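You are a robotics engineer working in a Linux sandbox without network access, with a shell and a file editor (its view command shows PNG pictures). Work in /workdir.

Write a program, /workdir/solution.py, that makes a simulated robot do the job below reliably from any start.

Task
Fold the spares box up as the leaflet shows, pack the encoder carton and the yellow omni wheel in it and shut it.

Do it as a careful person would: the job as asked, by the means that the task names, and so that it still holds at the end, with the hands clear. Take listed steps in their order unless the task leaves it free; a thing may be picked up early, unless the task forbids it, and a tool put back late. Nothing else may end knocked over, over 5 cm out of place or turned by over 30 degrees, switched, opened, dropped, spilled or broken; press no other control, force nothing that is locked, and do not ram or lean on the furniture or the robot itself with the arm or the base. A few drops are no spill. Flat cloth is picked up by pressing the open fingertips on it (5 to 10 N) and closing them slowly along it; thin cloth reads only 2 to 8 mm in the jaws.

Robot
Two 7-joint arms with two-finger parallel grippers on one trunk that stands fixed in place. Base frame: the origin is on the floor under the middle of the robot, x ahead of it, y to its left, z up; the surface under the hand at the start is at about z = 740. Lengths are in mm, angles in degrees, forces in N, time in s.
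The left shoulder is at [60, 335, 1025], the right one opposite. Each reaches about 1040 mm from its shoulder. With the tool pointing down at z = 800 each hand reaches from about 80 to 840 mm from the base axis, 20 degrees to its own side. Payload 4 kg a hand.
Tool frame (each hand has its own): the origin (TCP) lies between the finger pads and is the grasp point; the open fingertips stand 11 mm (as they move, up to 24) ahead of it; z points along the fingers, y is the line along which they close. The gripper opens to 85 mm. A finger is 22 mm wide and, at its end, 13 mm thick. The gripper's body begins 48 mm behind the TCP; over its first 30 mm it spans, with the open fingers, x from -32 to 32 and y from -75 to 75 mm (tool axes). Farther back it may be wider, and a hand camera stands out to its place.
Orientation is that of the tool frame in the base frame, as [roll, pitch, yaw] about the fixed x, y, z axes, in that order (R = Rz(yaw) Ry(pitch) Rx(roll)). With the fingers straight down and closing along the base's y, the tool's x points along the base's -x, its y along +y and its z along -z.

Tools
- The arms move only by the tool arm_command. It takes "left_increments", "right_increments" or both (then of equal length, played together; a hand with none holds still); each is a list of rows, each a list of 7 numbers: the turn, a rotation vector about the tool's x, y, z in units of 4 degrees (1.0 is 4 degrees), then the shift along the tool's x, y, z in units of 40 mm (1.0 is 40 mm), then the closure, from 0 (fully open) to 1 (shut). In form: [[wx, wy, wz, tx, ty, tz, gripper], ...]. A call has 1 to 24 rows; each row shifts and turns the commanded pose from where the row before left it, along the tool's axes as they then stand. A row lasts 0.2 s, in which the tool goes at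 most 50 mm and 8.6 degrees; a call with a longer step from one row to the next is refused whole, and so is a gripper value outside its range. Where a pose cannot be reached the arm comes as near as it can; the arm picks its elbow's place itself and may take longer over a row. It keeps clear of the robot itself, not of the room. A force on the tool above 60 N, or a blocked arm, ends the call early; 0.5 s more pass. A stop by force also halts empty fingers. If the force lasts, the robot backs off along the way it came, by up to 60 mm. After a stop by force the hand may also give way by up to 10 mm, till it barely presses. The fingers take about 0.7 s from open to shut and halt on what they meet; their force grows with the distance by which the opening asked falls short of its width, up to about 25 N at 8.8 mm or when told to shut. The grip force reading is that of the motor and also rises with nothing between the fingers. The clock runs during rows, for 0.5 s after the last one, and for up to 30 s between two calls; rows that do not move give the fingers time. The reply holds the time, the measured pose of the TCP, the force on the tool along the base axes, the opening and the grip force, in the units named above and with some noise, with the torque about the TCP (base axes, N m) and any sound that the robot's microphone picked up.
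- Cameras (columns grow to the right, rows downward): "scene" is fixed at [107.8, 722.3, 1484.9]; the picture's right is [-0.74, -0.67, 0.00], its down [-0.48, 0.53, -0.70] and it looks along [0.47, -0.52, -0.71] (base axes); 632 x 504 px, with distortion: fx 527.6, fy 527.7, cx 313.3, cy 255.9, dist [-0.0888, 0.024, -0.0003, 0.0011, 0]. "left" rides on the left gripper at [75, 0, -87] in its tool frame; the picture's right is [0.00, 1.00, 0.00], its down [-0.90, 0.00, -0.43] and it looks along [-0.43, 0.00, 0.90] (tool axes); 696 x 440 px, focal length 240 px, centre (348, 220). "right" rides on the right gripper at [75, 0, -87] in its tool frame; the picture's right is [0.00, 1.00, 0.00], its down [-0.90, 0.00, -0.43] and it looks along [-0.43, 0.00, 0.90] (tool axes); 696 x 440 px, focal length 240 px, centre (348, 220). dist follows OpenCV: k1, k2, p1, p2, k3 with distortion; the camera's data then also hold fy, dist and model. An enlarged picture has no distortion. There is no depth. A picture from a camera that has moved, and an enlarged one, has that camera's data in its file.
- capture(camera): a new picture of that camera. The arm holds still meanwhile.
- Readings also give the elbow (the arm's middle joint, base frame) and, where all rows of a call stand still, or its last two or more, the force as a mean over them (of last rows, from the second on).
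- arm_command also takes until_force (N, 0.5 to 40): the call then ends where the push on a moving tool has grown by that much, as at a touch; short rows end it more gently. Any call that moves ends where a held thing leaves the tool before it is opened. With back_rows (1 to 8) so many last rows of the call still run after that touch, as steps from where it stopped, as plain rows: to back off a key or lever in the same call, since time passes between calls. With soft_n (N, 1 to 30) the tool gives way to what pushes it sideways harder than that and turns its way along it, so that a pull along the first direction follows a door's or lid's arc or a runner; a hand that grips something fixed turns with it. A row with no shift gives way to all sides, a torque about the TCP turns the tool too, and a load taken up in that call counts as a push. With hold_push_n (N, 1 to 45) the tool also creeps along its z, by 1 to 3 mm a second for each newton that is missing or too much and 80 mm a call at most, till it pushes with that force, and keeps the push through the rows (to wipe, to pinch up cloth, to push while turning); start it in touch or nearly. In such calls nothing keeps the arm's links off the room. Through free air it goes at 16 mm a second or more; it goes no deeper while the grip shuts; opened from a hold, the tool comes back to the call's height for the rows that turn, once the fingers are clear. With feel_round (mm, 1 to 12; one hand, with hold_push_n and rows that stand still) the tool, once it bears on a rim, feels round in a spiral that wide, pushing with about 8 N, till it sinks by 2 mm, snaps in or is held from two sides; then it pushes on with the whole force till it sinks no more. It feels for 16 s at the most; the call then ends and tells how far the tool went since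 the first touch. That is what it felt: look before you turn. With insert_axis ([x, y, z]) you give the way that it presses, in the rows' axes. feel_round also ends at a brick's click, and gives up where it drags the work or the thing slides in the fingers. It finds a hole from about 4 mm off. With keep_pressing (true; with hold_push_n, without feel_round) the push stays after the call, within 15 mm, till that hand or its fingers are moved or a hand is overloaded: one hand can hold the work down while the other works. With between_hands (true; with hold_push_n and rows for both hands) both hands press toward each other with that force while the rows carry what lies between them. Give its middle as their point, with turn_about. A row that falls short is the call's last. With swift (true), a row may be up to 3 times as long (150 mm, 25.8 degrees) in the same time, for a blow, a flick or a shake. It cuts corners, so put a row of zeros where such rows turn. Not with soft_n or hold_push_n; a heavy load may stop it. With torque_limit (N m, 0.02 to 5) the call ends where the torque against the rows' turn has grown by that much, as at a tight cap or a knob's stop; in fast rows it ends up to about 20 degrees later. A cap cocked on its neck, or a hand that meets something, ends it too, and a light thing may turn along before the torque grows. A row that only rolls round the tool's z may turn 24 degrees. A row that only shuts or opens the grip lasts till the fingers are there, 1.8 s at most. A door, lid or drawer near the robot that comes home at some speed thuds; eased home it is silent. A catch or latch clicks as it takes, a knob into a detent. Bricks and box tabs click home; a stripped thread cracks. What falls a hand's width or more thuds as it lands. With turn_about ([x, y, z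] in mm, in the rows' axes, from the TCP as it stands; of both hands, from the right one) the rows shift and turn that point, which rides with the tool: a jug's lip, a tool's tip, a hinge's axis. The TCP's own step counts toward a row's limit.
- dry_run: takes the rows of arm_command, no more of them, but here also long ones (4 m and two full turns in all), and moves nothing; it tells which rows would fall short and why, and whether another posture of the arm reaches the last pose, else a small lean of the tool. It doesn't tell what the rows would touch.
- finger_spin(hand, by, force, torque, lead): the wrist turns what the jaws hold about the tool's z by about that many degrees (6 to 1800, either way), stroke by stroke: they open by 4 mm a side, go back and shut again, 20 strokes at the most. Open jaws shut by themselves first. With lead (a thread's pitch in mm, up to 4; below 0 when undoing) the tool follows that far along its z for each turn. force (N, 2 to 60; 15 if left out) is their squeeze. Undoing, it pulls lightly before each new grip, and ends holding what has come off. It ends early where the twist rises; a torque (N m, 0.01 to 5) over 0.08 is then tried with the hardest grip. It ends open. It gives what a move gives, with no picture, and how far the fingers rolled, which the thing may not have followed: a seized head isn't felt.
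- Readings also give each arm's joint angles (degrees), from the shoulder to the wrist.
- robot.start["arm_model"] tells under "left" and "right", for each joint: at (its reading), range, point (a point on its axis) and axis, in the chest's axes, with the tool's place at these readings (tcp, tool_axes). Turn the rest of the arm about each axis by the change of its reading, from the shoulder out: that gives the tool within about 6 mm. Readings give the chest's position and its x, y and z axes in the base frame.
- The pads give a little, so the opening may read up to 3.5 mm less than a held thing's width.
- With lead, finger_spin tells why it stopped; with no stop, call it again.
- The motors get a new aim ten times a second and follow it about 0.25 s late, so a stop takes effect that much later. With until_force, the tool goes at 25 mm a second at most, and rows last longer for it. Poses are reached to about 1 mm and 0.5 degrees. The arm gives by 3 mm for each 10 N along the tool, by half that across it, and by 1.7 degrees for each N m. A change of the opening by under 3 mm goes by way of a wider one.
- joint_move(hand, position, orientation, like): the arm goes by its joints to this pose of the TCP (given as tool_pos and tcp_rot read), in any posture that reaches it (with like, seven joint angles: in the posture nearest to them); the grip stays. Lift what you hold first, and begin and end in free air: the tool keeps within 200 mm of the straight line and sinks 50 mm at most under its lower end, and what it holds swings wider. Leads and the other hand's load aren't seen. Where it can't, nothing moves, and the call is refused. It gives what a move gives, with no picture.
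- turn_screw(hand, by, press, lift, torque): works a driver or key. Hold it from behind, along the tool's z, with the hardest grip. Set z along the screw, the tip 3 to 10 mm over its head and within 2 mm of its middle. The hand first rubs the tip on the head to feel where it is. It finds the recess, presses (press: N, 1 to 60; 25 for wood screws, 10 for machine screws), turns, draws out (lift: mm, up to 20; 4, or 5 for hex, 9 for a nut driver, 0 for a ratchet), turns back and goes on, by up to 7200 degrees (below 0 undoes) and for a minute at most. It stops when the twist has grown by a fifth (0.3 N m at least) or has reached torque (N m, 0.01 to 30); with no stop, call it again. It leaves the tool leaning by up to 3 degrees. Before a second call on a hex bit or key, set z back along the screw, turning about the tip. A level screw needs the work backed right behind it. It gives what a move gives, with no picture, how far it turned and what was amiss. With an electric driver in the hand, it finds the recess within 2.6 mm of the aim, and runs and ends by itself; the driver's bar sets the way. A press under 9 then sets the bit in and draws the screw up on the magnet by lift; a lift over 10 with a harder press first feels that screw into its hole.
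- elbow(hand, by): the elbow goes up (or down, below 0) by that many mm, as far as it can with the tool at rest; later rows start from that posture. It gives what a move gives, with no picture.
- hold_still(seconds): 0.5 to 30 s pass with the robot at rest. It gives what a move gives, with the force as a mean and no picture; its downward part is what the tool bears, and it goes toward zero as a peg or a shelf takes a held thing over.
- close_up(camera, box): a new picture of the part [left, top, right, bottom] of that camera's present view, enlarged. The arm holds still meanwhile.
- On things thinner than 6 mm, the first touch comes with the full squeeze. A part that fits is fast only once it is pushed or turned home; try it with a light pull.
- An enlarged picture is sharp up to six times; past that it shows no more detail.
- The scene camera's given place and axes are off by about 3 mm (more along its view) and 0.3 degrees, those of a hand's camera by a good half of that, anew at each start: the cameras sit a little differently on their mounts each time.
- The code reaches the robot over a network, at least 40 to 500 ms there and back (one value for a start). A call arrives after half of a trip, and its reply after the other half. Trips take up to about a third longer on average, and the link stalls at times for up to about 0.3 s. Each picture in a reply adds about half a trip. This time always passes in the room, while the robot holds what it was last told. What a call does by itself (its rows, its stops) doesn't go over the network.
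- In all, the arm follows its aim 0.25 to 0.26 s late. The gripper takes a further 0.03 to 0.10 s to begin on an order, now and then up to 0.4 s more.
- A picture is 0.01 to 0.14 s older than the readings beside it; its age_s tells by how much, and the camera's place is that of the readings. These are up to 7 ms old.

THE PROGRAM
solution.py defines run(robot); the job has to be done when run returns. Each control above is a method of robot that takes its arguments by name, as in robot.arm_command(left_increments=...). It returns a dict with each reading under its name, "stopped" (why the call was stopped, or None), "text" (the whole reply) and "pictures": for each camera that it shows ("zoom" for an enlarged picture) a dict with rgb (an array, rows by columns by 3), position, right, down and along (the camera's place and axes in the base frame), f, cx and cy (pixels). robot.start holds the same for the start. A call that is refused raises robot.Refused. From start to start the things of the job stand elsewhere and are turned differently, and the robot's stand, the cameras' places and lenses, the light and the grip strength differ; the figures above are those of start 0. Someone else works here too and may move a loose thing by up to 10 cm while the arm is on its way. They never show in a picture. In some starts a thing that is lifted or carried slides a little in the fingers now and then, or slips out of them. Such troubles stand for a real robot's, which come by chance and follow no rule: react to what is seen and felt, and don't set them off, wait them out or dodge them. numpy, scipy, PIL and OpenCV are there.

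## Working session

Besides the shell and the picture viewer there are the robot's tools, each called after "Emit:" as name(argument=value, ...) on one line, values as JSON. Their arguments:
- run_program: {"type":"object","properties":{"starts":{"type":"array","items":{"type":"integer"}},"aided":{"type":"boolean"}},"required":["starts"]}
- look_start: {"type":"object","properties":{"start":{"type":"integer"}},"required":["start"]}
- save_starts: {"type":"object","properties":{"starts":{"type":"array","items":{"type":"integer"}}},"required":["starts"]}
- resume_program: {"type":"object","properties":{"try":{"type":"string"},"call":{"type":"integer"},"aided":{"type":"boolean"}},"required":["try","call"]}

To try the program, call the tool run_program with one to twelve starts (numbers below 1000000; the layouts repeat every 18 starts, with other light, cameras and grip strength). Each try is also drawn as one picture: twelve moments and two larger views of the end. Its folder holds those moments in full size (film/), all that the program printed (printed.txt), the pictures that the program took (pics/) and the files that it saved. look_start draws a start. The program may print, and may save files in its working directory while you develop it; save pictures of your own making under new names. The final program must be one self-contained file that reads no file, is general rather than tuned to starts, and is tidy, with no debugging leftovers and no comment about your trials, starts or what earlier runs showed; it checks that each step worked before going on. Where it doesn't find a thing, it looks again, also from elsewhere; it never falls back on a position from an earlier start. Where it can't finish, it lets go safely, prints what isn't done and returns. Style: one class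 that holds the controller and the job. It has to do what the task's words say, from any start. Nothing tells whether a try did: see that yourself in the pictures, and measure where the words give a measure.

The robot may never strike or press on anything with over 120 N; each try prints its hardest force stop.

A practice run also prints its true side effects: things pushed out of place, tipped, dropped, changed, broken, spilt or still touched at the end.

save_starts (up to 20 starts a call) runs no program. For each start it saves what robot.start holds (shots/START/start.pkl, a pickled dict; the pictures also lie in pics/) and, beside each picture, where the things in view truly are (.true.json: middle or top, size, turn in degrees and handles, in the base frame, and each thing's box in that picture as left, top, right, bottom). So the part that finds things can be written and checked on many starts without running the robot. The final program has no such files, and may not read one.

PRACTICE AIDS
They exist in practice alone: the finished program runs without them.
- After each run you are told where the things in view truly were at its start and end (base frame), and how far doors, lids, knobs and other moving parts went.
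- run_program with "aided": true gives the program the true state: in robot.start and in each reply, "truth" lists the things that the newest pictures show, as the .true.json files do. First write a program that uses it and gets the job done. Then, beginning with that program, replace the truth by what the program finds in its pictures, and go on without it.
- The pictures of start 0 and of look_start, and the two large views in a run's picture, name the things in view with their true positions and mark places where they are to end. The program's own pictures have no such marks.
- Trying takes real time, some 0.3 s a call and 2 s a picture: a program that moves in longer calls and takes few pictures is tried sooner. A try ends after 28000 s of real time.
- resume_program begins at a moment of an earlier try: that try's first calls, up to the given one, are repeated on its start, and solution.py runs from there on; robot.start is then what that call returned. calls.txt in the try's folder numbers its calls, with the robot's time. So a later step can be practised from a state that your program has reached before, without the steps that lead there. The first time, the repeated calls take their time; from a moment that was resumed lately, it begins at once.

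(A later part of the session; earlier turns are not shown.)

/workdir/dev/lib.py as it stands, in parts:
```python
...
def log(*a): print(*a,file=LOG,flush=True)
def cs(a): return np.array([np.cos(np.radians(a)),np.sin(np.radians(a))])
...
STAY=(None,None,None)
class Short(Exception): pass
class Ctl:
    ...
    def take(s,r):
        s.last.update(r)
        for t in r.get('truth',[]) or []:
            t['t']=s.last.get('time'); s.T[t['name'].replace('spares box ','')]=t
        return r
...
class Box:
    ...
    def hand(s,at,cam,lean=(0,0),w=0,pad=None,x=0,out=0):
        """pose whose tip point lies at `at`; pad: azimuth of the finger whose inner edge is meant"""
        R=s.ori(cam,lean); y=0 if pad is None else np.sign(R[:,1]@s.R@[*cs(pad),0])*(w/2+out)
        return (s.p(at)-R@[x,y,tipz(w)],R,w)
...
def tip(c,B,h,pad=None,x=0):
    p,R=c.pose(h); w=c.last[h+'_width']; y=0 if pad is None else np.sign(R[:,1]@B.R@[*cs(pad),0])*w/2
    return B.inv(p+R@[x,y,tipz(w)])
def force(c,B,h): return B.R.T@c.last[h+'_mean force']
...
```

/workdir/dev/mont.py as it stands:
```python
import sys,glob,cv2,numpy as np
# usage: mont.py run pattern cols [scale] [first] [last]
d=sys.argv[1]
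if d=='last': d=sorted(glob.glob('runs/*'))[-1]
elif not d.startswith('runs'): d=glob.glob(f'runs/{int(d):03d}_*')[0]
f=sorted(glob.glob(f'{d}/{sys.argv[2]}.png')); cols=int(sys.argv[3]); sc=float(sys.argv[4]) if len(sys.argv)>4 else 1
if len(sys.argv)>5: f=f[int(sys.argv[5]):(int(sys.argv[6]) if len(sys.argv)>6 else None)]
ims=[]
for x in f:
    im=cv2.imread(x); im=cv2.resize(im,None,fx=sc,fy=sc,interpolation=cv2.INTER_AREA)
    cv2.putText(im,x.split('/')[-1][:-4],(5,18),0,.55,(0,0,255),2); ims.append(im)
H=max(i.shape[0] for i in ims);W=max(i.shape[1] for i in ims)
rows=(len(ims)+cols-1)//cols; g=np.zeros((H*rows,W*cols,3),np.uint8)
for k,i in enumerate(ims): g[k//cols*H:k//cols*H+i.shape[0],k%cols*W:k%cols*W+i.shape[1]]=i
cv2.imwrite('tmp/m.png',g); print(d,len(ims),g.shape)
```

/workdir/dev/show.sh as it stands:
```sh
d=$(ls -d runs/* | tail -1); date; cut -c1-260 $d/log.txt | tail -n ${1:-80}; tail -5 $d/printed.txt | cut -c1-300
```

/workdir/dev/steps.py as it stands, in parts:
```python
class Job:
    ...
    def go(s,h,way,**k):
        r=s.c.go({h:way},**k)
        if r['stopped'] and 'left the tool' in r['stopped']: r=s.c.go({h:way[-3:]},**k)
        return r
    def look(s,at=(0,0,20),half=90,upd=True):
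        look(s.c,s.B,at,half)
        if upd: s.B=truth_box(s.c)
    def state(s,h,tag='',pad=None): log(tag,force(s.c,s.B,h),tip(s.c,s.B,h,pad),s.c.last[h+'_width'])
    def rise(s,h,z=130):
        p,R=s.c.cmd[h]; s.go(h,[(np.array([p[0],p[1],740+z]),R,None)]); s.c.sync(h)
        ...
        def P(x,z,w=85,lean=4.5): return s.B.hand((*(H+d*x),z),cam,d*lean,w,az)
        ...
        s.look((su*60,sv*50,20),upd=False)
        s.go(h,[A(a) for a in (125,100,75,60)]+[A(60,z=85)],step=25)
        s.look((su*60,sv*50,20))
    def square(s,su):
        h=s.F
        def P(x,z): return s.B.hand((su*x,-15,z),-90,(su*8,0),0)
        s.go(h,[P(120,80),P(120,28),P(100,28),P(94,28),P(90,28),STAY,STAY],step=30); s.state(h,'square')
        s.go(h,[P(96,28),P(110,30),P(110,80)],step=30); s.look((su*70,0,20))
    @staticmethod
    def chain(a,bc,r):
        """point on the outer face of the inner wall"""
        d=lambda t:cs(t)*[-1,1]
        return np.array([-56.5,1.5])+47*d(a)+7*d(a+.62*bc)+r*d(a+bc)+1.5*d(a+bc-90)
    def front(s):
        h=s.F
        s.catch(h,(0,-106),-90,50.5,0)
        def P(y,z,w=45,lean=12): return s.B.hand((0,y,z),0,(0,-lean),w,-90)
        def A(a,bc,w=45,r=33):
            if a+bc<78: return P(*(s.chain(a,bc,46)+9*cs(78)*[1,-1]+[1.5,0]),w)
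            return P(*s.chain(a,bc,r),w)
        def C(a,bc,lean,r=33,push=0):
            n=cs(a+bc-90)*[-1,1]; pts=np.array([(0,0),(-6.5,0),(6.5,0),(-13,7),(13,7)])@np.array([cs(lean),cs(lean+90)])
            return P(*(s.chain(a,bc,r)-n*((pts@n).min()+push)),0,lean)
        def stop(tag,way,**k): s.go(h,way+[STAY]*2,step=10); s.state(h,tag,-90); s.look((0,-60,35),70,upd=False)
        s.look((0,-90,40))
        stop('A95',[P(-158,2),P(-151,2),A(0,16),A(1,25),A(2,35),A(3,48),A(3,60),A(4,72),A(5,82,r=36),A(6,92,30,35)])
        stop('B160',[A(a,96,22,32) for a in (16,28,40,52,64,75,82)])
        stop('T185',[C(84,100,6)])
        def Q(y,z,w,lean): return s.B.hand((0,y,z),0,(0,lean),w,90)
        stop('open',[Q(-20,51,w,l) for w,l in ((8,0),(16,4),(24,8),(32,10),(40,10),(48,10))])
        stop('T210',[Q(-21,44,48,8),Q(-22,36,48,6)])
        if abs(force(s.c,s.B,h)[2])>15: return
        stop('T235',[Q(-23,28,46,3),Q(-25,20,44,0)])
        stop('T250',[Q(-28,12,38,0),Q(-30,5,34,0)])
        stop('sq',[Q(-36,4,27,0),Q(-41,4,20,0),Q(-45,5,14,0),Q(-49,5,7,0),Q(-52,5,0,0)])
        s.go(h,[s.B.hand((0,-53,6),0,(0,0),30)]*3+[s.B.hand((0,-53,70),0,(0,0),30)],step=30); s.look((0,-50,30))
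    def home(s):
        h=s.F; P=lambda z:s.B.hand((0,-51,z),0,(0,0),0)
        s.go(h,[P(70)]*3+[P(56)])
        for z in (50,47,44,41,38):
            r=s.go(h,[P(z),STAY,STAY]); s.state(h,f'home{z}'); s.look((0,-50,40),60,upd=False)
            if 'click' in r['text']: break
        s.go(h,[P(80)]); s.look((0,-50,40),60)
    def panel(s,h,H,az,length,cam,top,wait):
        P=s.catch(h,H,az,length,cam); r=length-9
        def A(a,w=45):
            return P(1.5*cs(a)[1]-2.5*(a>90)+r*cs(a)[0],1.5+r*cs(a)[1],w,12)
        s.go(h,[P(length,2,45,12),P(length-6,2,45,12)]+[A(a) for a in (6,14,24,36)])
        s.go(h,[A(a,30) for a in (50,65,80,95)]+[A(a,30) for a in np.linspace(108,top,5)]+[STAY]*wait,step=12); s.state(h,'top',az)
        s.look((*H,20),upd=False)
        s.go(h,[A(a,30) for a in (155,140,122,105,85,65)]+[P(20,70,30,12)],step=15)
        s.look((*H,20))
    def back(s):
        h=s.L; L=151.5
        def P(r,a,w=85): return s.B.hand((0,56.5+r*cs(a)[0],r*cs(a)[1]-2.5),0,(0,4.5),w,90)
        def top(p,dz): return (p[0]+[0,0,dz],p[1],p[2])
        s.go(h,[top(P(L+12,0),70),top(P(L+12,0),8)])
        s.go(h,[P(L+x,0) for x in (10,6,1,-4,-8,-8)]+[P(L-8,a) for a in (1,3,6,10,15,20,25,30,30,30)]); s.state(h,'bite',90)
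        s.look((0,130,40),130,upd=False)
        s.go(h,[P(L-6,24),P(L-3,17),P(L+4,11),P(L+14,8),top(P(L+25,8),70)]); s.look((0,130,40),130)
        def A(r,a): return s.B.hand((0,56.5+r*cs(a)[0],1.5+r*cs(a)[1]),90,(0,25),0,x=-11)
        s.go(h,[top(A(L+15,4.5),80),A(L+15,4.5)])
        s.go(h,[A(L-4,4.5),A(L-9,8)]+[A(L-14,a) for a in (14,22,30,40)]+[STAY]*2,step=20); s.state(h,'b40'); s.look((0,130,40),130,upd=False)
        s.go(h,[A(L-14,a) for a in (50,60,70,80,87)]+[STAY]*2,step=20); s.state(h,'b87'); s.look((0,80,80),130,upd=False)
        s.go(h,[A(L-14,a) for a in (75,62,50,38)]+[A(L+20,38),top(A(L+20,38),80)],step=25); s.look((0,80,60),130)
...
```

View /workdir/tmp/m.png

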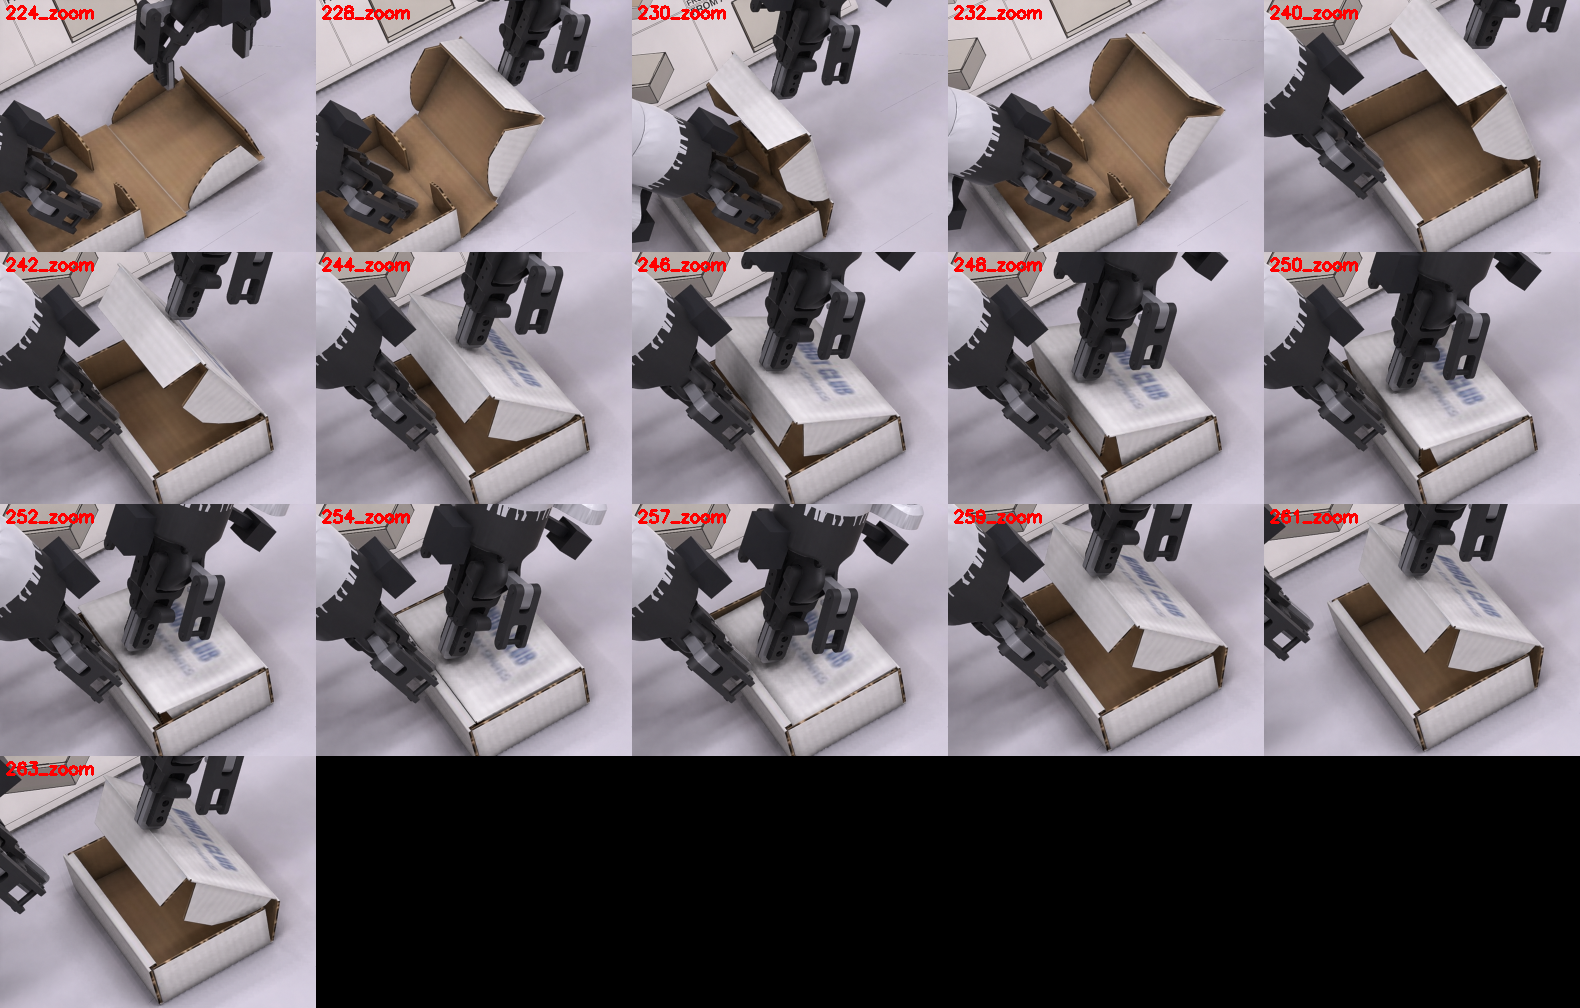

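```bash
cd /workdir; tail -9 runs/033_start15/calls.txt; cat > dev/e8.py <<'E'
def run(robot):
    j=Job(robot); c=j.c; s=j; h=s.L
    j.look((0,0,35),110)
    def T(a,r=85,lean=30):
        n=cs(a)*[1,1]; d=cs(a+90); q=np.array([56.5,48.5])+d*r+n*(1.5+11*abs(cs(a+lean)[0]))
        return s.B.hand((0,*q),90,(0,lean),0)
    def stop(tag,way):
        s.go(h,way+[STAY]*4,step=20); s.state(h,tag); s.look((0,0,60),110,upd=False)
    for a in (98,101,104): stop(f'{a}',[T(a)])
    for hold in (0,1,2,3):
        for i in range(hold):
            c.take(robot.hold_still(seconds=30)); s.state(h,'held')
        for a in (88,75): stop(f'{a}',[T(a)])
        stop('open',[T(a) for a in (60,45,30,15,0)]+[T(-10,95)])
        if c.T['lid']['now']>80: break
        stop('again',[T(a) for a in (0,15,30,45,60,70,80,90,97)])
E
cat dev/lib.py dev/steps.py dev/e8.py > solution.py
```

```text
211 360.6 s close_up
212 366.0 s arm_command
213 366.2 s close_up
214 368.8 s arm_command
215 369.0 s close_up
216 371.3 s arm_command
217 371.5 s close_up
218 377.3 s hold_still
219 377.6 s close_up
```

Emit:
resume_program(try="033_start15", call=211, aided=true)

```text
start 15: the program ran to its end; ended at 599 s after 46 calls; force stops 5, the hardest at 79 N; side effects: pk box flap is still touched; picture: runs/034_start15/film.png
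truly, at the start (base frame, mm): spares box middle [464.0, -99.0, 741.0], turned 180.0 degrees; encoder carton middle [416.0, 211.0, 749.0], turned 123.0 degrees; spares box inside top [464.0, -101.0, 743.0], turned 180.0 degrees; yellow omni wheel middle [292.0, -497.0, 748.0], turned 161.0 degrees; spares box left front ear middle [569.0, -17.0, 741.0], turned to -0.0 degrees (shut 90.0, open 0.0); spares box inner wall middle [464.0, 34.0, 741.0], turned to 0.0 degrees (shut 90.0, open 0.0); spares box wall top middle [464.0, 8.0, 741.0], turned to -0.0 degrees (shut 90.0, open 0.0); spares box front wall middle [464.0, -19.0, 741.0], turned to -0.0 degrees (shut 90.0, open 0.0); spares box left side middle [569.0, -99.0, 741.0], turned to -0.0 degrees (shut 90.0, open 0.0); leaflet middle [787.0, -97.0, 873.0], turned -88.0 degrees; spares box right front ear middle [359.0, -17.0, 741.0], turned to -0.0 degrees (shut 90.0, open 0.0); spares box left back ear middle [569.0, -179.0, 741.0], turned to 0.0 degrees (shut 90.0, open 0.0); spares box right side middle [359.0, -99.0, 741.0], turned to -0.0 degrees (shut 90.0, open 0.0); spares box back wall middle [464.0, -179.0, 741.0], turned to -0.0 degrees (shut 90.0, open 0.0); orange ball middle [456.0, -405.0, 765.0], turned 106.0 degrees; spares box right back ear middle [359.0, -179.0, 741.0], turned to 0.0 degrees (shut 90.0, open 0.0)
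truly, at the end (base frame, mm): spares box middle [559.0, 145.0, 758.0], turned 154.0 degrees; encoder carton middle [416.0, 211.0, 749.0], turned 123.0 degrees; spares box inside top [558.0, 143.0, 759.0], turned 154.0 degrees; yellow omni wheel middle [292.0, -497.0, 748.0], turned 161.0 degrees; spares box lid middle [507.0, 42.0, 808.0], turned to 47.5 degrees (shut 90.0, open 0.0); spares box lid flap middle [508.0, 43.0, 861.0], turned to 95.1 degrees (shut 90.0, open 0.0); spares box back wall middle [525.0, 77.0, 751.0], turned to 39.8 degrees (shut 90.0, open 0.0); spares box right lid wing middle [446.0, 89.0, 816.0], turned to 94.1 degrees (shut 90.0, open 0.0); spares box right back ear middle [483.0, 116.0, 764.0], turned to 86.7 degrees (shut 90.0, open 0.0); spares box left lid wing middle [583.0, 21.0, 816.0], turned to 91.8 degrees (shut 90.0, open 0.0); spares box left back ear middle [581.0, 67.0, 764.0], turned to 85.5 degrees (shut 90.0, open 0.0); spares box right side middle [483.0, 175.0, 781.0], turned to 90.6 degrees (shut 90.0, open 0.0); spares box wall top middle [575.0, 178.0, 819.0], turned to 81.9 degrees (shut 90.0, open 0.0); spares box left side middle [629.0, 102.0, 781.0], turned to 89.6 degrees (shut 90.0, open 0.0); spares box inner wall middle [576.0, 181.0, 796.0], turned to 97.1 degrees (shut 90.0, open 0.0); spares box front wall middle [580.0, 187.0, 797.0], turned to 89.4 degrees (shut 90.0, open 0.0)
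truly, parts that move: spares box left front ear turns from 90 (shut) to 0 (open) degrees: -0 at the start, -0 to 90 on the way, 89.6 at the end; spares box inner wall turns from 90 (shut) to 0 (open) degrees: 0 at the start, 0 to 98.2 on the way, 97.1 at the end; spares box wall top turns from 90 (shut) to 0 (open) degrees: -0 at the start, -0 to 81.9 on the way, 81.9 at the end; spares box front wall turns from 90 (shut) to 0 (open) degrees: -0 at the start, -0 to 90.5 on the way, 89.4 at the end; spares box left side turns from 90 (shut) to 0 (open) degrees: -0 at the start, -0 to 89.7 on the way, 89.6 at the end; spares box right front ear turns from 90 (shut) to 0 (open) degrees: -0 at the start, -0 to 90 on the way, 89.6 at the end; spares box left back ear turns from 90 (shut) to 0 (open) degrees: 0 at the start, 0 to 88.9 on the way, 85.5 at the end; spares box right side turns from 90 (shut) to 0 (open) degrees: -0 at the start, -0 to 90.7 on the way, 90.6 at the end
```

```bash
cd /workdir; sh dev/show.sh 70 | sed -E 's/ (LFE|LS|RFE|RS|FW|LBE|RBE)=(89|90)\??//g;s/ (IW|WT)=[0-9]+\??//g'
```

```text
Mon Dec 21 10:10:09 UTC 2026
    >> 360.3 BW=90 LLW=94 L=89 LF=98 RLW=94 [498.0, -7.0, 741.0] 177.0 0
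98 [-1.9 -0.8  7.8] [ -1.4 -30.   48.7] 0.0
    >> 363.0 BW=90 LLW=94 L=94 LF=99 RLW=94 [498.0, -7.0, 741.0] 177.0 0
101 [-3.2  0.3 15.4] [ -1.3 -30.4  48.3] 0.0
    >> 365.0 BW=91 LLW=94 L=94 LF=100 RLW=94 [498.0, -7.0, 741.0] 177.0 0
104 [-4.9  1.5 21.4] [ -1.1 -30.3  48.3] 0.0
    >> 367.1 BW=91 LLW=94 L=94 LF=101 RLW=94 [498.0, -7.0, 741.0] 177.0 0
88 [-0.1  0.4  0.9] [ -1.3 -28.6  57.5] 0.0
    >> 369.4 BW=88 LLW=94 L=90 LF=98 RLW=94 [498.0, -7.0, 741.0] 177.0 0
75 [-0.3  0.4  0.6] [ -0.9 -24.2  73.8] 0.0
    >> 371.4 BW=86 LLW=94 L=80 LF=98 RLW=94 [498.0, -7.0, 741.0] 177.0 0
open [-0.2  0.2 -0. ] [ -0.7  84.5 139. ] 0.0
    >> 375.3 BW=86? LBE=87 LLW=94 L=56 LF=98 RBE=87 RLW=94 [498.0, -7.0, 741.0] 177.0 0
   !! 378.3 ['stopped in row 9 (right hand): the force on the tool passed its limit at 76 N (the readings are from after the stop); the commanded pose is now the measured one']
again [-0.2  0.2 -0. ] [  6.    5.7 131.5] 0.0
    >> 378.3 BW=62 LBE=87? LLW=93 L=63 LF=98 RBE=87? RLW=94 [505.0, 1.0, 741.0] 179.0 0
held [0.6 0.7 3.1] [  6.2   4.5 131.2] 0.0
   !! 410.7 ['stopped in row 4 (right hand): the force on the tool passed its limit at 70 N (the readings are from after the stop); the commanded pose is now the measured one']
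88 [0.6 0.7 3.1] [ 12.5  -5.4 130.6] 0.0
    >> 410.7 BW=63? LBE=87? LLW=93 L=62 LF=98 RBE=100 RLW=94 [511.0, 9.0, 741.0] -179.0 0
   !! 412.5 ['stopped in row 4 (right hand): the force on the tool passed its limit at 75 N (the readings are from after the stop); the commanded pose is now the measured one']
75 [0.6 0.7 3.1] [ 14.2 -10.6 130.2] 0.0
    >> 412.5 BW=63? LBE=87? LLW=93 L=62 LF=98 RBE=105 RLW=94 [512.0, 13.0, 741.0] -179.0 0
   !! 414.4 ['stopped in row 5 (right hand): the force on the tool passed its limit at 61 N (the readings are from after the stop); the commanded pose is now the measured one']
open [0.6 0.7 3.1] [ 13.9 -11.9 129.2] 0.0
    >> 414.4 BW=63? LBE=87? LLW=93 L=61 LF=98 RBE=111 RLW=94 [514.0, 13.0, 742.0] -178.0 1
   !! 418.5 ['stopped in row 15 (right hand): the force on the tool passed its limit at 79 N (the readings are from after the stop); the commanded pose is now the measured one']
again [0.6 0.7 3.1] [ 11.2 -23.  119.3] 0.0
    >> 418.5 BW=59 LBE=87? LLW=92 L=62 LF=98 RBE=88 RLW=94 RS=91 [526.0, 56.0, 742.0] -178.0 0
held [-0.   0.1  0.1] [ 12.4 -22.1 120.3] 0.0
held [-0.   0.1  0.1] [ 12.4 -22.1 120.3] 0.0
88 [-0.  -0.2 -0.4] [  1.9 -26.9  59.2] 0.0
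    >> 482.9 BW=40 LBE=86 LLW=92 L=49 LF=99 RBE=87 RLW=94 RS=91 [559.0, 145.0, 760.0] 153.0 20
75 [-0.2  0.1 -0. ] [  1.7 -22.6  75.7] 0.0
    >> 485.0 BW=40 LBE=86 LLW=92 L=49 LF=98 RBE=87 RLW=94 RS=91 [559.0, 145.0, 760.0] 153.0 19
open [-0.   0.3 -0. ] [  1.   85.7 141.8] 0.0
    >> 488.9 BW=40 LBE=86 LLW=92 L=48 LF=97 RBE=87 RLW=94 RS=91 [559.0, 145.0, 760.0] 153.0 19
again [ 0.2  0.  -0.1] [  2.1 -26.8  48.2] 0.0
    >> 493.4 BW=40 LBE=86 LLW=92 L=48 LF=97 RBE=87 RLW=94 RS=91 [559.0, 145.0, 759.0] 153.0 19
held [-0. -0. -0.] [  2.1 -26.8  48.2] 0.0
held [0. 0. 0.] [  2.1 -26.8  48.1] 0.0
held [-0. -0.  0.] [  2.1 -26.8  48.2] 0.0
88 [ 0.1 -0.2  0.1] [  1.6 -27.   58.9] 0.0
    >> 587.6 BW=40 LBE=86 LLW=92 L=48 LF=96 RBE=87 RLW=94 RS=91 [559.0, 145.0, 759.0] 153.0 18
75 [-0.1 -0.1  0.3] [  1.9 -22.9  75.2] 0.0
    >> 589.7 BW=40 LBE=86 LLW=92 L=48 LF=96 RBE=87 RLW=94 RS=91 [559.0, 145.0, 759.0] 153.0 18
open [-0.2  0.3  0. ] [  0.8  86.3 141.6] 0.0
    >> 593.6 BW=40 LBE=86 LLW=92 L=48 LF=96 RBE=87 RLW=94 RS=91 [559.0, 145.0, 758.0] 154.0 17
again [-0.1  0.2 -0.5] [  1.5 -26.8  48. ] 0.0
    >> 598.1 BW=40 LBE=86 LLW=92 L=48 LF=95 RBE=87 RLW=94 RS=91 [559.0, 145.0, 758.0] 154.0 17
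```

```bash
cd /workdir; cat > dev/e8.py <<'E'
def run(robot):
    j=Job(robot); c=j.c; s=j; h=s.L
    np.set_printoptions(precision=2)
    j.look((0,0,35),110)
    def T(a,r=85,lean=30):
        n=cs(a)*[1,1]; d=cs(a+90); q=np.array([56.5,48.5])+d*r+n*(1.5+11*abs(cs(a+lean)[0]))
        return s.B.hand((0,*q),90,(0,lean),0)
    def stop(tag,way):
        s.go(h,way+[STAY]*4,step=20); s.state(h,tag); s.look((0,0,60),110,upd=False)
    stop('94',[T(94)])
    for t in (3,5,8,15,30,30,30):
        c.take(robot.hold_still(seconds=t)); s.state(h,f'held {t}')
    for a in (90,85,75): stop(f'{a}',[T(a)]); c.take(robot.hold_still(seconds=3)); s.state(h,'   held')
    stop('open',[T(a) for a in (60,45,30,15,0)]+[T(-10,95)])
E
cat dev/lib.py dev/steps.py dev/e8.py > solution.py
```

```text
(no output)
```

Emit:
resume_program(try="033_start15", call=211, aided=true)

```text
start 15: the program ran to its end; ended at 511 s after 22 calls; force stops 0; side effects: pk box roll is still touched; picture: runs/035_start15/film.png
truly, at the start (base frame, mm): spares box middle [464.0, -99.0, 741.0], turned 180.0 degrees; encoder carton middle [416.0, 211.0, 749.0], turned 123.0 degrees; spares box inside top [464.0, -101.0, 743.0], turned 180.0 degrees; yellow omni wheel middle [292.0, -497.0, 748.0], turned 161.0 degrees; spares box left front ear middle [569.0, -17.0, 741.0], turned to -0.0 degrees (shut 90.0, open 0.0); spares box inner wall middle [464.0, 34.0, 741.0], turned to 0.0 degrees (shut 90.0, open 0.0); spares box wall top middle [464.0, 8.0, 741.0], turned to -0.0 degrees (shut 90.0, open 0.0); spares box front wall middle [464.0, -19.0, 741.0], turned to -0.0 degrees (shut 90.0, open 0.0); spares box left side middle [569.0, -99.0, 741.0], turned to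 -0.0 degrees (shut 90.0, open 0.0); leaflet middle [787.0, -97.0, 873.0], turned -88.0 degrees; spares box right front ear middle [359.0, -17.0, 741.0], turned to -0.0 degrees (shut 90.0, open 0.0); spares box left back ear middle [569.0, -179.0, 741.0], turned to 0.0 degrees (shut 90.0, open 0.0); spares box right side middle [359.0, -99.0, 741.0], turned to -0.0 degrees (shut 90.0, open 0.0); spares box back wall middle [464.0, -179.0, 741.0], turned to -0.0 degrees (shut 90.0, open 0.0); orange ball middle [456.0, -405.0, 765.0], turned 106.0 degrees; spares box right back ear middle [359.0, -179.0, 741.0], turned to 0.0 degrees (shut 90.0, open 0.0)
truly, at the end (base frame, mm): spares box middle [498.0, -9.0, 741.0], turned 177.0 degrees; encoder carton middle [416.0, 211.0, 749.0], turned 123.0 degrees; spares box inside top [498.0, -10.0, 743.0], turned 177.0 degrees; yellow omni wheel middle [292.0, -497.0, 748.0], turned 161.0 degrees; spares box wall top middle [502.0, 44.0, 789.0], turned to 81.2 degrees (shut 90.0, open 0.0); spares box front wall middle [502.0, 48.0, 765.0], turned to 89.7 degrees (shut 90.0, open 0.0); spares box inner wall middle [501.0, 41.0, 766.0], turned to 97.9 degrees (shut 90.0, open 0.0); spares box lid flap middle [496.0, -43.0, 867.0], turned to 98.3 degrees (shut 90.0, open 0.0); spares box right front ear middle [449.0, 48.0, 765.0], turned to 89.6 degrees (shut 90.0, open 0.0); spares box lid middle [494.0, -77.0, 827.0], turned to 57.2 degrees (shut 90.0, open 0.0); spares box left side middle [580.0, -14.0, 765.0], turned to 89.7 degrees (shut 90.0, open 0.0); spares box right side middle [417.0, -4.0, 765.0], turned to 89.7 degrees (shut 90.0, open 0.0); spares box right lid wing middle [420.0, -56.0, 824.0], turned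 to 94.1 degrees (shut 90.0, open 0.0); spares box left lid wing middle [571.0, -65.0, 824.0], turned to 93.6 degrees (shut 90.0, open 0.0); spares box left back ear middle [550.0, -67.0, 765.0], turned to 86.8 degrees (shut 90.0, open 0.0); spares box right back ear middle [440.0, -60.0, 765.0], turned to 86.9 degrees (shut 90.0, open 0.0)
truly, parts that move: spares box left front ear turns from 90 (shut) to 0 (open) degrees: -0 at the start, -0 to -0 on the way, -0 at the end; spares box inner wall turns from 90 (shut) to 0 (open) degrees: 0 at the start, 0 to 98.1 on the way, 97.9 at the end; spares box wall top turns from 90 (shut) to 0 (open) degrees: -0 at the start, -0 to 81.2 on the way, 81.2 at the end; spares box front wall turns from 90 (shut) to 0 (open) degrees: -0 at the start, -0 to 90.5 on the way, 89.7 at the end; spares box left side turns from 90 (shut) to 0 (open) degrees: -0 at the start, -0 to 89.7 on the way, 89.7 at the end; spares box right front ear turns from 90 (shut) to 0 (open) degrees: -0 at the start, -0 to 90 on the way, 89.6 at the end; spares box left back ear turns from 90 (shut) to 0 (open) degrees: 0 at the start, 0 to 86.8 on the way, 86.8 at the end; spares box right side turns from 90 (shut) to 0 (open) degrees: -0 at the start, -0 to 89.8 on the way, 89.7 at the end
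```

```bash
cd /workdir; sh dev/show.sh 70 | sed -E 's/ (LFE|LS|RFE|RS|FW|LBE|RBE)=(89|90)\??//g;s/ (IW|WT)=[0-9]+\??//g'
```

```text
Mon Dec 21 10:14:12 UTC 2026
    >> 360.3 BW=90 LLW=94 L=89 LF=98 RLW=94 [498.0, -7.0, 741.0] 177.0 0
94 [-0.55 -0.03  1.35] [ -0.44 -28.67  49.97] 0.0
    >> 363.0 BW=89 LLW=94 L=95 LF=98 RLW=94 [498.0, -7.0, 741.0] 177.0 0
held 3 [-0.02  0.38  0.82] [ -0.43 -28.54  49.94] 0.0
held 5 [0.21 0.43 0.96] [ -0.34 -28.68  49.97] 0.0
held 8 [0.17 0.31 0.76] [ -0.34 -28.68  49.97] 0.0
held 15 [0.2  0.33 0.87] [ -0.34 -28.68  49.97] 0.0
held 30 [0.18 0.35 0.81] [ -0.34 -28.68  49.97] 0.0
held 30 [0.17 0.42 0.86] [ -0.34 -28.68  49.97] 0.0
held 30 [0.07 0.36 0.84] [ -0.34 -28.68  49.97] 0.0
90 [-0.09  0.42  0.79] [ -0.64 -28.76  55.17] 0.0
    >> 491.2 BW=88 LLW=94 L=91 LF=98 RLW=94 [498.0, -9.0, 741.0] 177.0 0
   held [-0.07  0.07  0.99] [ -0.64 -28.76  55.07] 0.0
85 [-0.2   0.02  0.63] [ -0.61 -28.06  62.07] 0.0
    >> 497.0 BW=87 LLW=94 L=87 LF=98 RLW=94 [498.0, -9.0, 741.0] 177.0 0
   held [0.38 0.32 0.9 ] [ -0.71 -28.06  61.97] 0.0
75 [-0.02  0.51  0.58] [ -0.84 -24.95  74.57] 0.0
    >> 502.8 BW=86 LLW=94 L=80 LF=98 RLW=94 [498.0, -9.0, 741.0] 177.0 0
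   held [-0.21  0.13  0.43] [ -0.84 -24.85  74.67] 0.0
open [-0.02  0.32  0.16] [ -0.65  83.89 140.07] 0.0
    >> 510.4 BW=52 LBE=87 LLW=94 L=57 LF=98 RBE=87 RLW=94 [498.0, -9.0, 741.0] 177.0 0
```

```bash
cd /workdir; grep -n "276\.\|275\.\|277\." runs/032_start15/calls.txt; python3 - <<'E'
s=open('dev/steps.py').read()
a=s.index("    def back(s)")
s=s[:a]+'''    @staticmethod
    def lidpt(b,l,r,f=None):
        q=np.array([56.5,1.5])+47*cs(b); t=b+l
        if f is not None: q=q+103*cs(t); t+=f
        return q+r*cs(t)+1.5*cs(t-90)
    def back(s):
        h=s.L
        def Q(q,lean=32): return s.B.hand((0,*q),90,(0,lean),0,x=-11)
        def A(r,a): return Q(np.array([56.5,1.5])+r*cs(a))
        s.go(h,[Q((255,90)),Q((245,16))])
        s.go(h,[Q(s.lidpt(b,b*.87,20,58)) for b in (0,4,10,17,24,32)]+[STAY]*4,step=20); s.state(h,'lift'); s.look((0,130,40),130,upd=False)
        s.go(h,[Q(s.lidpt(b,b*.87,20,52)) for b in (22,12,4)]+[Q((240,45)),A(165,6)],step=25); s.look((0,130,40),130)
        s.go(h,[A(145,7),A(138,12)]+[A(135,a) for a in (20,30,40)]+[STAY]*2,step=20); s.state(h,'b40'); s.look((0,130,40),130,upd=False)
        s.go(h,[A(133,a) for a in (50,60,70,80,87)]+[STAY]*2,step=20); s.state(h,'b87'); s.look((0,80,80),130,upd=False)
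        s.go(h,[A(135,a) for a in (75,62,50,33)]+[A(175,30),Q((220,160))],step=25); s.look((0,80,60),130)
    def shut(s):
        h=s.L
        G=lambda y,z,lean:s.B.hand((0,y,z),-90,(0,-lean),0,x=-11)
        s.go(s.F,[G(-60,120,43),G(-57,63,43)]); s.go(s.F,[G(-52,58,43),G(-47,52,43),STAY,STAY]); s.state(s.F,'stop')
        def Q(q,lean=32): return s.B.hand((0,*q),90,(0,lean),0,x=-11)
        def A(r,a): return Q(np.array([56.5,1.5])+r*cs(a))
        def T(a,r=85,lean=32):
            return s.B.hand((0,*(s.lidpt(90,a,r)+cs(a)*11*abs(cs(a+lean)[0]))),90,(0,lean),0)
        def U(l,f,r=28): return G(*s.lidpt(90,l,r,f),25)
        def stop(tag,way=None,fw=None):
            s.c.go({k:w+[STAY]*2 for k,w in ((h,way or [STAY]),(s.F,fw or [STAY]))},step=20); s.state(h,tag); log('     F',force(s.c,s.B,s.F),tip(s.c,s.B,s.F,x=-11)); s.look((0,0,60),110,upd=False)
            if np.linalg.norm(force(s.c,s.B,h))>10: raise Short()
        s.go(h,[Q((220,160)),A(175,30),A(135,30)])
        stop('up',[A(135,a) for a in (42,55,65,75,85,92)])
        stop('55',[T(a) for a in (12,25,35,45,55)])
        stop('over',None,[G(-85,68,40),G(-88,100,30),G(-75,118,25),G(-50,118,25)])
        stop('f70',[T(55),T(56),T(57)],[U(55,50),U(56,60),U(57,70)])
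        stop('f102',[T(59),T(61),T(63)],[U(59,81),U(61,92),U(63,102)])
        stop('in',[T(66),T(70),T(74)],[U(66,103),G(-45.5,58,25),G(-46,56.5,25)])
        stop('85',[T(78),T(85)],[G(-50,56,25),G(-52,54,25)])
        stop('94',[T(90),T(95)]+[STAY]*8)
        s.go(h,[s.B.hand((0,-25,62),90,(0,30),0),s.B.hand((0,30,150),90,(0,30),0)],step=10); s.look((0,0,40),110,upd=False)
        s.go(s.F,[G(-60,64,25),G(-100,130,25)],step=15); s.look((0,0,40),110)
'''
s=s.replace("[A(a,30) for a in (50,65,80,95)]+[A(a,30) for a in np.linspace(108,top,5)]","[A(a,30) for a in np.linspace(50,top,int((top-50)/14)+1)]")
s=s.replace("[A(a,30) for a in (155,140,122,105,85,65)]+[P(20,70,30,12)]","[A(a,30) for a in np.arange(top-16,top*.5-25,-17)]+[P(25 if top>150 else 45,70,30,12)]")
open('dev/steps.py','w').write(s)
E
cat > dev/e8.py <<'E'
def run(robot):
    j=Job(robot); c=j.c; s=j
    j.look((0,130,35),130)
    j.rise(j.F,60); j.rise(j.L,110)
    j.go(j.L,[j.B.hand((0,260,110),0,(0,0),85)])
    j.hold(j.F,0,115,lean=35)
    j.panel(j.L,(0,206.5),90,38.5,0,98,0)
    j.rise(j.F,100); j.rise(j.L,110)
    j.hold(j.F,0,22,lean=35,push=15)
    j.back()
    j.rise(j.F,100)
    j.shut()
    c.take(robot.hold_still(seconds=10)); j.look((0,0,40),110)
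E
cat dev/lib.py dev/steps.py dev/e8.py > solution.py
```

```text
156:156 276.0 s arm_command
157:157 276.2 s close_up
158:158 277.6 s arm_command
```

Emit:
resume_program(try="032_start15", call=157, aided=true)

```text
start 15: the program crashed; ended at 364 s after 54 calls; force stops 0; side effects: pk box lid is still touched; pk box flap is still touched; picture: runs/036_start15/film.png
truly, at the start (base frame, mm): spares box middle [464.0, -99.0, 741.0], turned 180.0 degrees; encoder carton middle [416.0, 211.0, 749.0], turned 123.0 degrees; spares box inside top [464.0, -101.0, 743.0], turned 180.0 degrees; yellow omni wheel middle [292.0, -497.0, 748.0], turned 161.0 degrees; spares box left front ear middle [569.0, -17.0, 741.0], turned to -0.0 degrees (shut 90.0, open 0.0); spares box inner wall middle [464.0, 34.0, 741.0], turned to 0.0 degrees (shut 90.0, open 0.0); spares box wall top middle [464.0, 8.0, 741.0], turned to -0.0 degrees (shut 90.0, open 0.0); spares box front wall middle [464.0, -19.0, 741.0], turned to -0.0 degrees (shut 90.0, open 0.0); spares box left side middle [569.0, -99.0, 741.0], turned to -0.0 degrees (shut 90.0, open 0.0); leaflet middle [787.0, -97.0, 873.0], turned -88.0 degrees; spares box right front ear middle [359.0, -17.0, 741.0], turned to -0.0 degrees (shut 90.0, open 0.0); spares box left back ear middle [569.0, -179.0, 741.0], turned to 0.0 degrees (shut 90.0, open 0.0); spares box right side middle [359.0, -99.0, 741.0], turned to -0.0 degrees (shut 90.0, open 0.0); spares box back wall middle [464.0, -179.0, 741.0], turned to -0.0 degrees (shut 90.0, open 0.0); orange ball middle [456.0, -405.0, 765.0], turned 106.0 degrees; spares box right back ear middle [359.0, -179.0, 741.0], turned to 0.0 degrees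 (shut 90.0, open 0.0)
truly, at the end (base frame, mm): spares box middle [497.0, -21.0, 742.0], turned 178.0 degrees; encoder carton middle [416.0, 211.0, 749.0], turned 123.0 degrees; spares box inside top [497.0, -23.0, 743.0], turned 178.0 degrees; yellow omni wheel middle [292.0, -497.0, 748.0], turned 161.0 degrees; spares box lid flap middle [500.0, 45.0, 790.0], turned to 14.6 degrees (shut 90.0, open 0.0); spares box wall top middle [500.0, 33.0, 789.0], turned to 80.9 degrees (shut 90.0, open 0.0); spares box lid middle [497.0, -25.0, 791.0], turned to 86.6 degrees (shut 90.0, open 0.0); spares box front wall middle [500.0, 36.0, 765.0], turned to 89.5 degrees (shut 90.0, open 0.0); spares box inner wall middle [499.0, 29.0, 766.0], turned to 98.1 degrees (shut 90.0, open 0.0); spares box right front ear middle [447.0, 35.0, 765.0], turned to 89.6 degrees (shut 90.0, open 0.0); spares box left lid wing middle [573.0, -25.0, 774.0], turned to 93.7 degrees (shut 90.0, open 0.0); spares box right lid wing middle [422.0, -19.0, 774.0], turned to 94.3 degrees (shut 90.0, open 0.0); spares box left side middle [579.0, -24.0, 765.0], turned to 89.7 degrees (shut 90.0, open 0.0); spares box right side middle [416.0, -17.0, 765.0], turned to 89.8 degrees (shut 90.0, open 0.0); spares box back wall middle [495.0, -77.0, 765.0], turned to 90.6 degrees (shut 90.0, open 0.0); spares box left back ear middle [550.0, -76.0, 765.0], turned to 90.1 degrees (shut 90.0, open 0.0)
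truly, parts that move: spares box left front ear turns from 90 (shut) to 0 (open) degrees: -0 at the start, -0 to -0 on the way, -0 at the end; spares box inner wall turns from 90 (shut) to 0 (open) degrees: 0 at the start, 0 to 103.4 on the way, 98.1 at the end; spares box wall top turns from 90 (shut) to 0 (open) degrees: -0 at the start, -0 to 80.9 on the way, 80.9 at the end; spares box front wall turns from 90 (shut) to 0 (open) degrees: -0 at the start, -0 to 89.8 on the way, 89.5 at the end; spares box left side turns from 90 (shut) to 0 (open) degrees: -0 at the start, -0 to 89.8 on the way, 89.7 at the end; spares box right front ear turns from 90 (shut) to 0 (open) degrees: -0 at the start, -0 to 89.6 on the way, 89.6 at the end; spares box left back ear turns from 90 (shut) to 0 (open) degrees: 0 at the start, 0 to 90.1 on the way, 90.1 at the end; spares box right side turns from 90 (shut) to 0 (open) degrees: -0 at the start, -0 to 89.9 on the way, 89.8 at the end
Traceback (most recent call last):
  File "solution.py", line 281, in run
    j.shut()
    ~~~~~~^^
  File "solution.py", line 267, in shut
    stop('94',[T(90),T(95)]+[STAY]*8)
    ~~~~^^^^^^^^^^^^^^^^^^^^^^^^^^^^^
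  File "solution.py", line 258, in stop
    if np.linalg.norm(force(s.c,s.B,h))>10: raise Short()
                                            ^^^^^^^^^^^^^
<run_path>.Short
```

```bash
cd /workdir; sh dev/show.sh 70 | sed -E 's/ (LFE|LS|RFE|RS|FW|LBE|RBE)=(8[5-9]|90)\??//g;s/ (IW|WT)=[0-9]+\??//g'; python3 dev/mont.py last 'pics/*zoom' 5 0.5 -15
```

```text
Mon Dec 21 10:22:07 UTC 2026
    >> 276.6 LLW=94 RLW=94 [496.0, -7.0, 742.0] 177.0 0
hold [-4.  -4.5 28.5] [  2.8 126.5   7.9] 46.6
  38 [ 0.6 14.4  6.3] [  1.  235.6  23.2] 85.8
  shift -2.695306994138466
top [ 0.6 14.4  6.3] [ -0.4 203.5  30.4] 30.4
    >> 303.3 LLW=94 LF=99 RLW=94 [498.0, -5.0, 742.0] 177.0 0
    >> 306.0 LLW=94 LF=50 RLW=94 [498.0, -6.0, 742.0] 177.0 0
   !! 307.6 ['stopped in row 3 (left hand): the held thing left the tool; the commanded pose is now the measured one']
hold [-2.  -2.2 14.1] [ 0.1 30.9  8.2] 44.7
lift [0.6 1.2 0.8] [ -0.  150.  128.3] 0.1
    >> 322.0 BW=41 LLW=94 L=14 LF=69 RLW=94 [498.0, -6.0, 741.0] 177.0 0
    >> 325.1 BW=16 LLW=94 LF=50 RLW=94 [498.0, -6.0, 741.0] 177.0 0
b40 [-0.3  0.4 -0.3] [  0.2 168.7  83.3] 0.1
    >> 328.1 BW=38 LLW=94 L=8 LF=50 RLW=94 [498.0, -6.0, 741.0] 177.0 0
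b87 [-0.3  0.5 -0.2] [ -0.5  72.6 129.3] 0.1
    >> 331.4 BW=82 LLW=94 L=9 LF=50 RLW=94 [498.0, -6.0, 741.0] 177.0 0
    >> 335.9 BW=36 LLW=94 L=1 LF=49 RLW=94 [498.0, -6.0, 741.0] 177.0 0
stop [ 0.3 -1.5  4.1] [  0.7 -55.9  46.7] 0.1
up [-0.   0.7  0.2] [ -0.1  59.8 130.4] 0.1
     F [-0.  -1.9  4.5] [  0.7 -47.5  53.7]
    >> 345.7 BW=89 LLW=94 L=7 LF=49 RLW=94 [499.0, -11.0, 743.0] 178.0 2
55 [0.2 1.4 0.7] [  0.2 -12.3  99. ] 0.1
     F [ 0.  -1.9  3.9] [  1.2 -47.7  53.5]
    >> 348.4 BW=90 LLW=94 L=56 LF=49 RLW=94 [499.0, -14.0, 748.0] 178.0 7
over [-0.2  0.5  1.3] [ -0.1 -12.6  99. ] 0.1
     F [0.2 0.5 0.1] [ -0.1 -49.2 117.5]
    >> 351.6 BW=90 LLW=94 L=50 LF=50 RLW=94 [499.0, 5.0, 741.0] 177.0 0
f70 [-0.   0.1 -0.1] [  0.1 -14.9  95.9] 0.1
     F [ 0.3 -0.6  1.1] [ -0.4 -53.4  88.6]
    >> 353.7 BW=90 LLW=94 L=61 LF=60 RLW=94 [498.0, -3.0, 741.0] 178.0 0
f102 [0.3 0.  0.1] [ -0.1 -18.8  89.1] 0.1
     F [-0.1 -0.5  0.9] [ -0.1 -43.7  68.4]
    >> 355.9 BW=90 LLW=94 L=71 LF=59 RLW=94 [497.0, -20.0, 741.0] 177.0 0
in [-0.1 -0.1  0.3] [ -0.2 -25.2  76.7] 0.1
     F [-0.1 -0.1  0.6] [  0.1 -45.7  56.1]
    >> 357.9 BW=90 LLW=94 L=76 LF=58 RLW=94 [497.0, -23.0, 741.0] 177.0 0
85 [0.4 0.8 2.5] [  0.3 -29.3  63.5] 0.1
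     F [-0.1  0.  -0.2] [ -0.6 -52.2  52.9]
    >> 359.8 BW=90 LLW=94 L=84 LF=38 RLW=94 [497.0, -21.0, 741.0] 177.0 0
94 [-2.7  4.7 17.5] [  0.4 -30.4  59.2] 0.1
     F [-0.2 -0.7  2.4] [ -0.5 -52.4  54.3]
    >> 363.3 BW=91 LLW=94 L=87 LF=15 RLW=94 [497.0, -21.0, 742.0] 178.0 0
    ~~~~^^^^^^^^^^^^^^^^^^^^^^^^^^^^^
  File "solution.py", line 258, in stop
    if np.linalg.norm(force(s.c,s.B,h))>10: raise Short()
                                            ^^^^^^^^^^^^^
<run_path>.Short
runs/036_start15 15 (756, 1580, 3)
```

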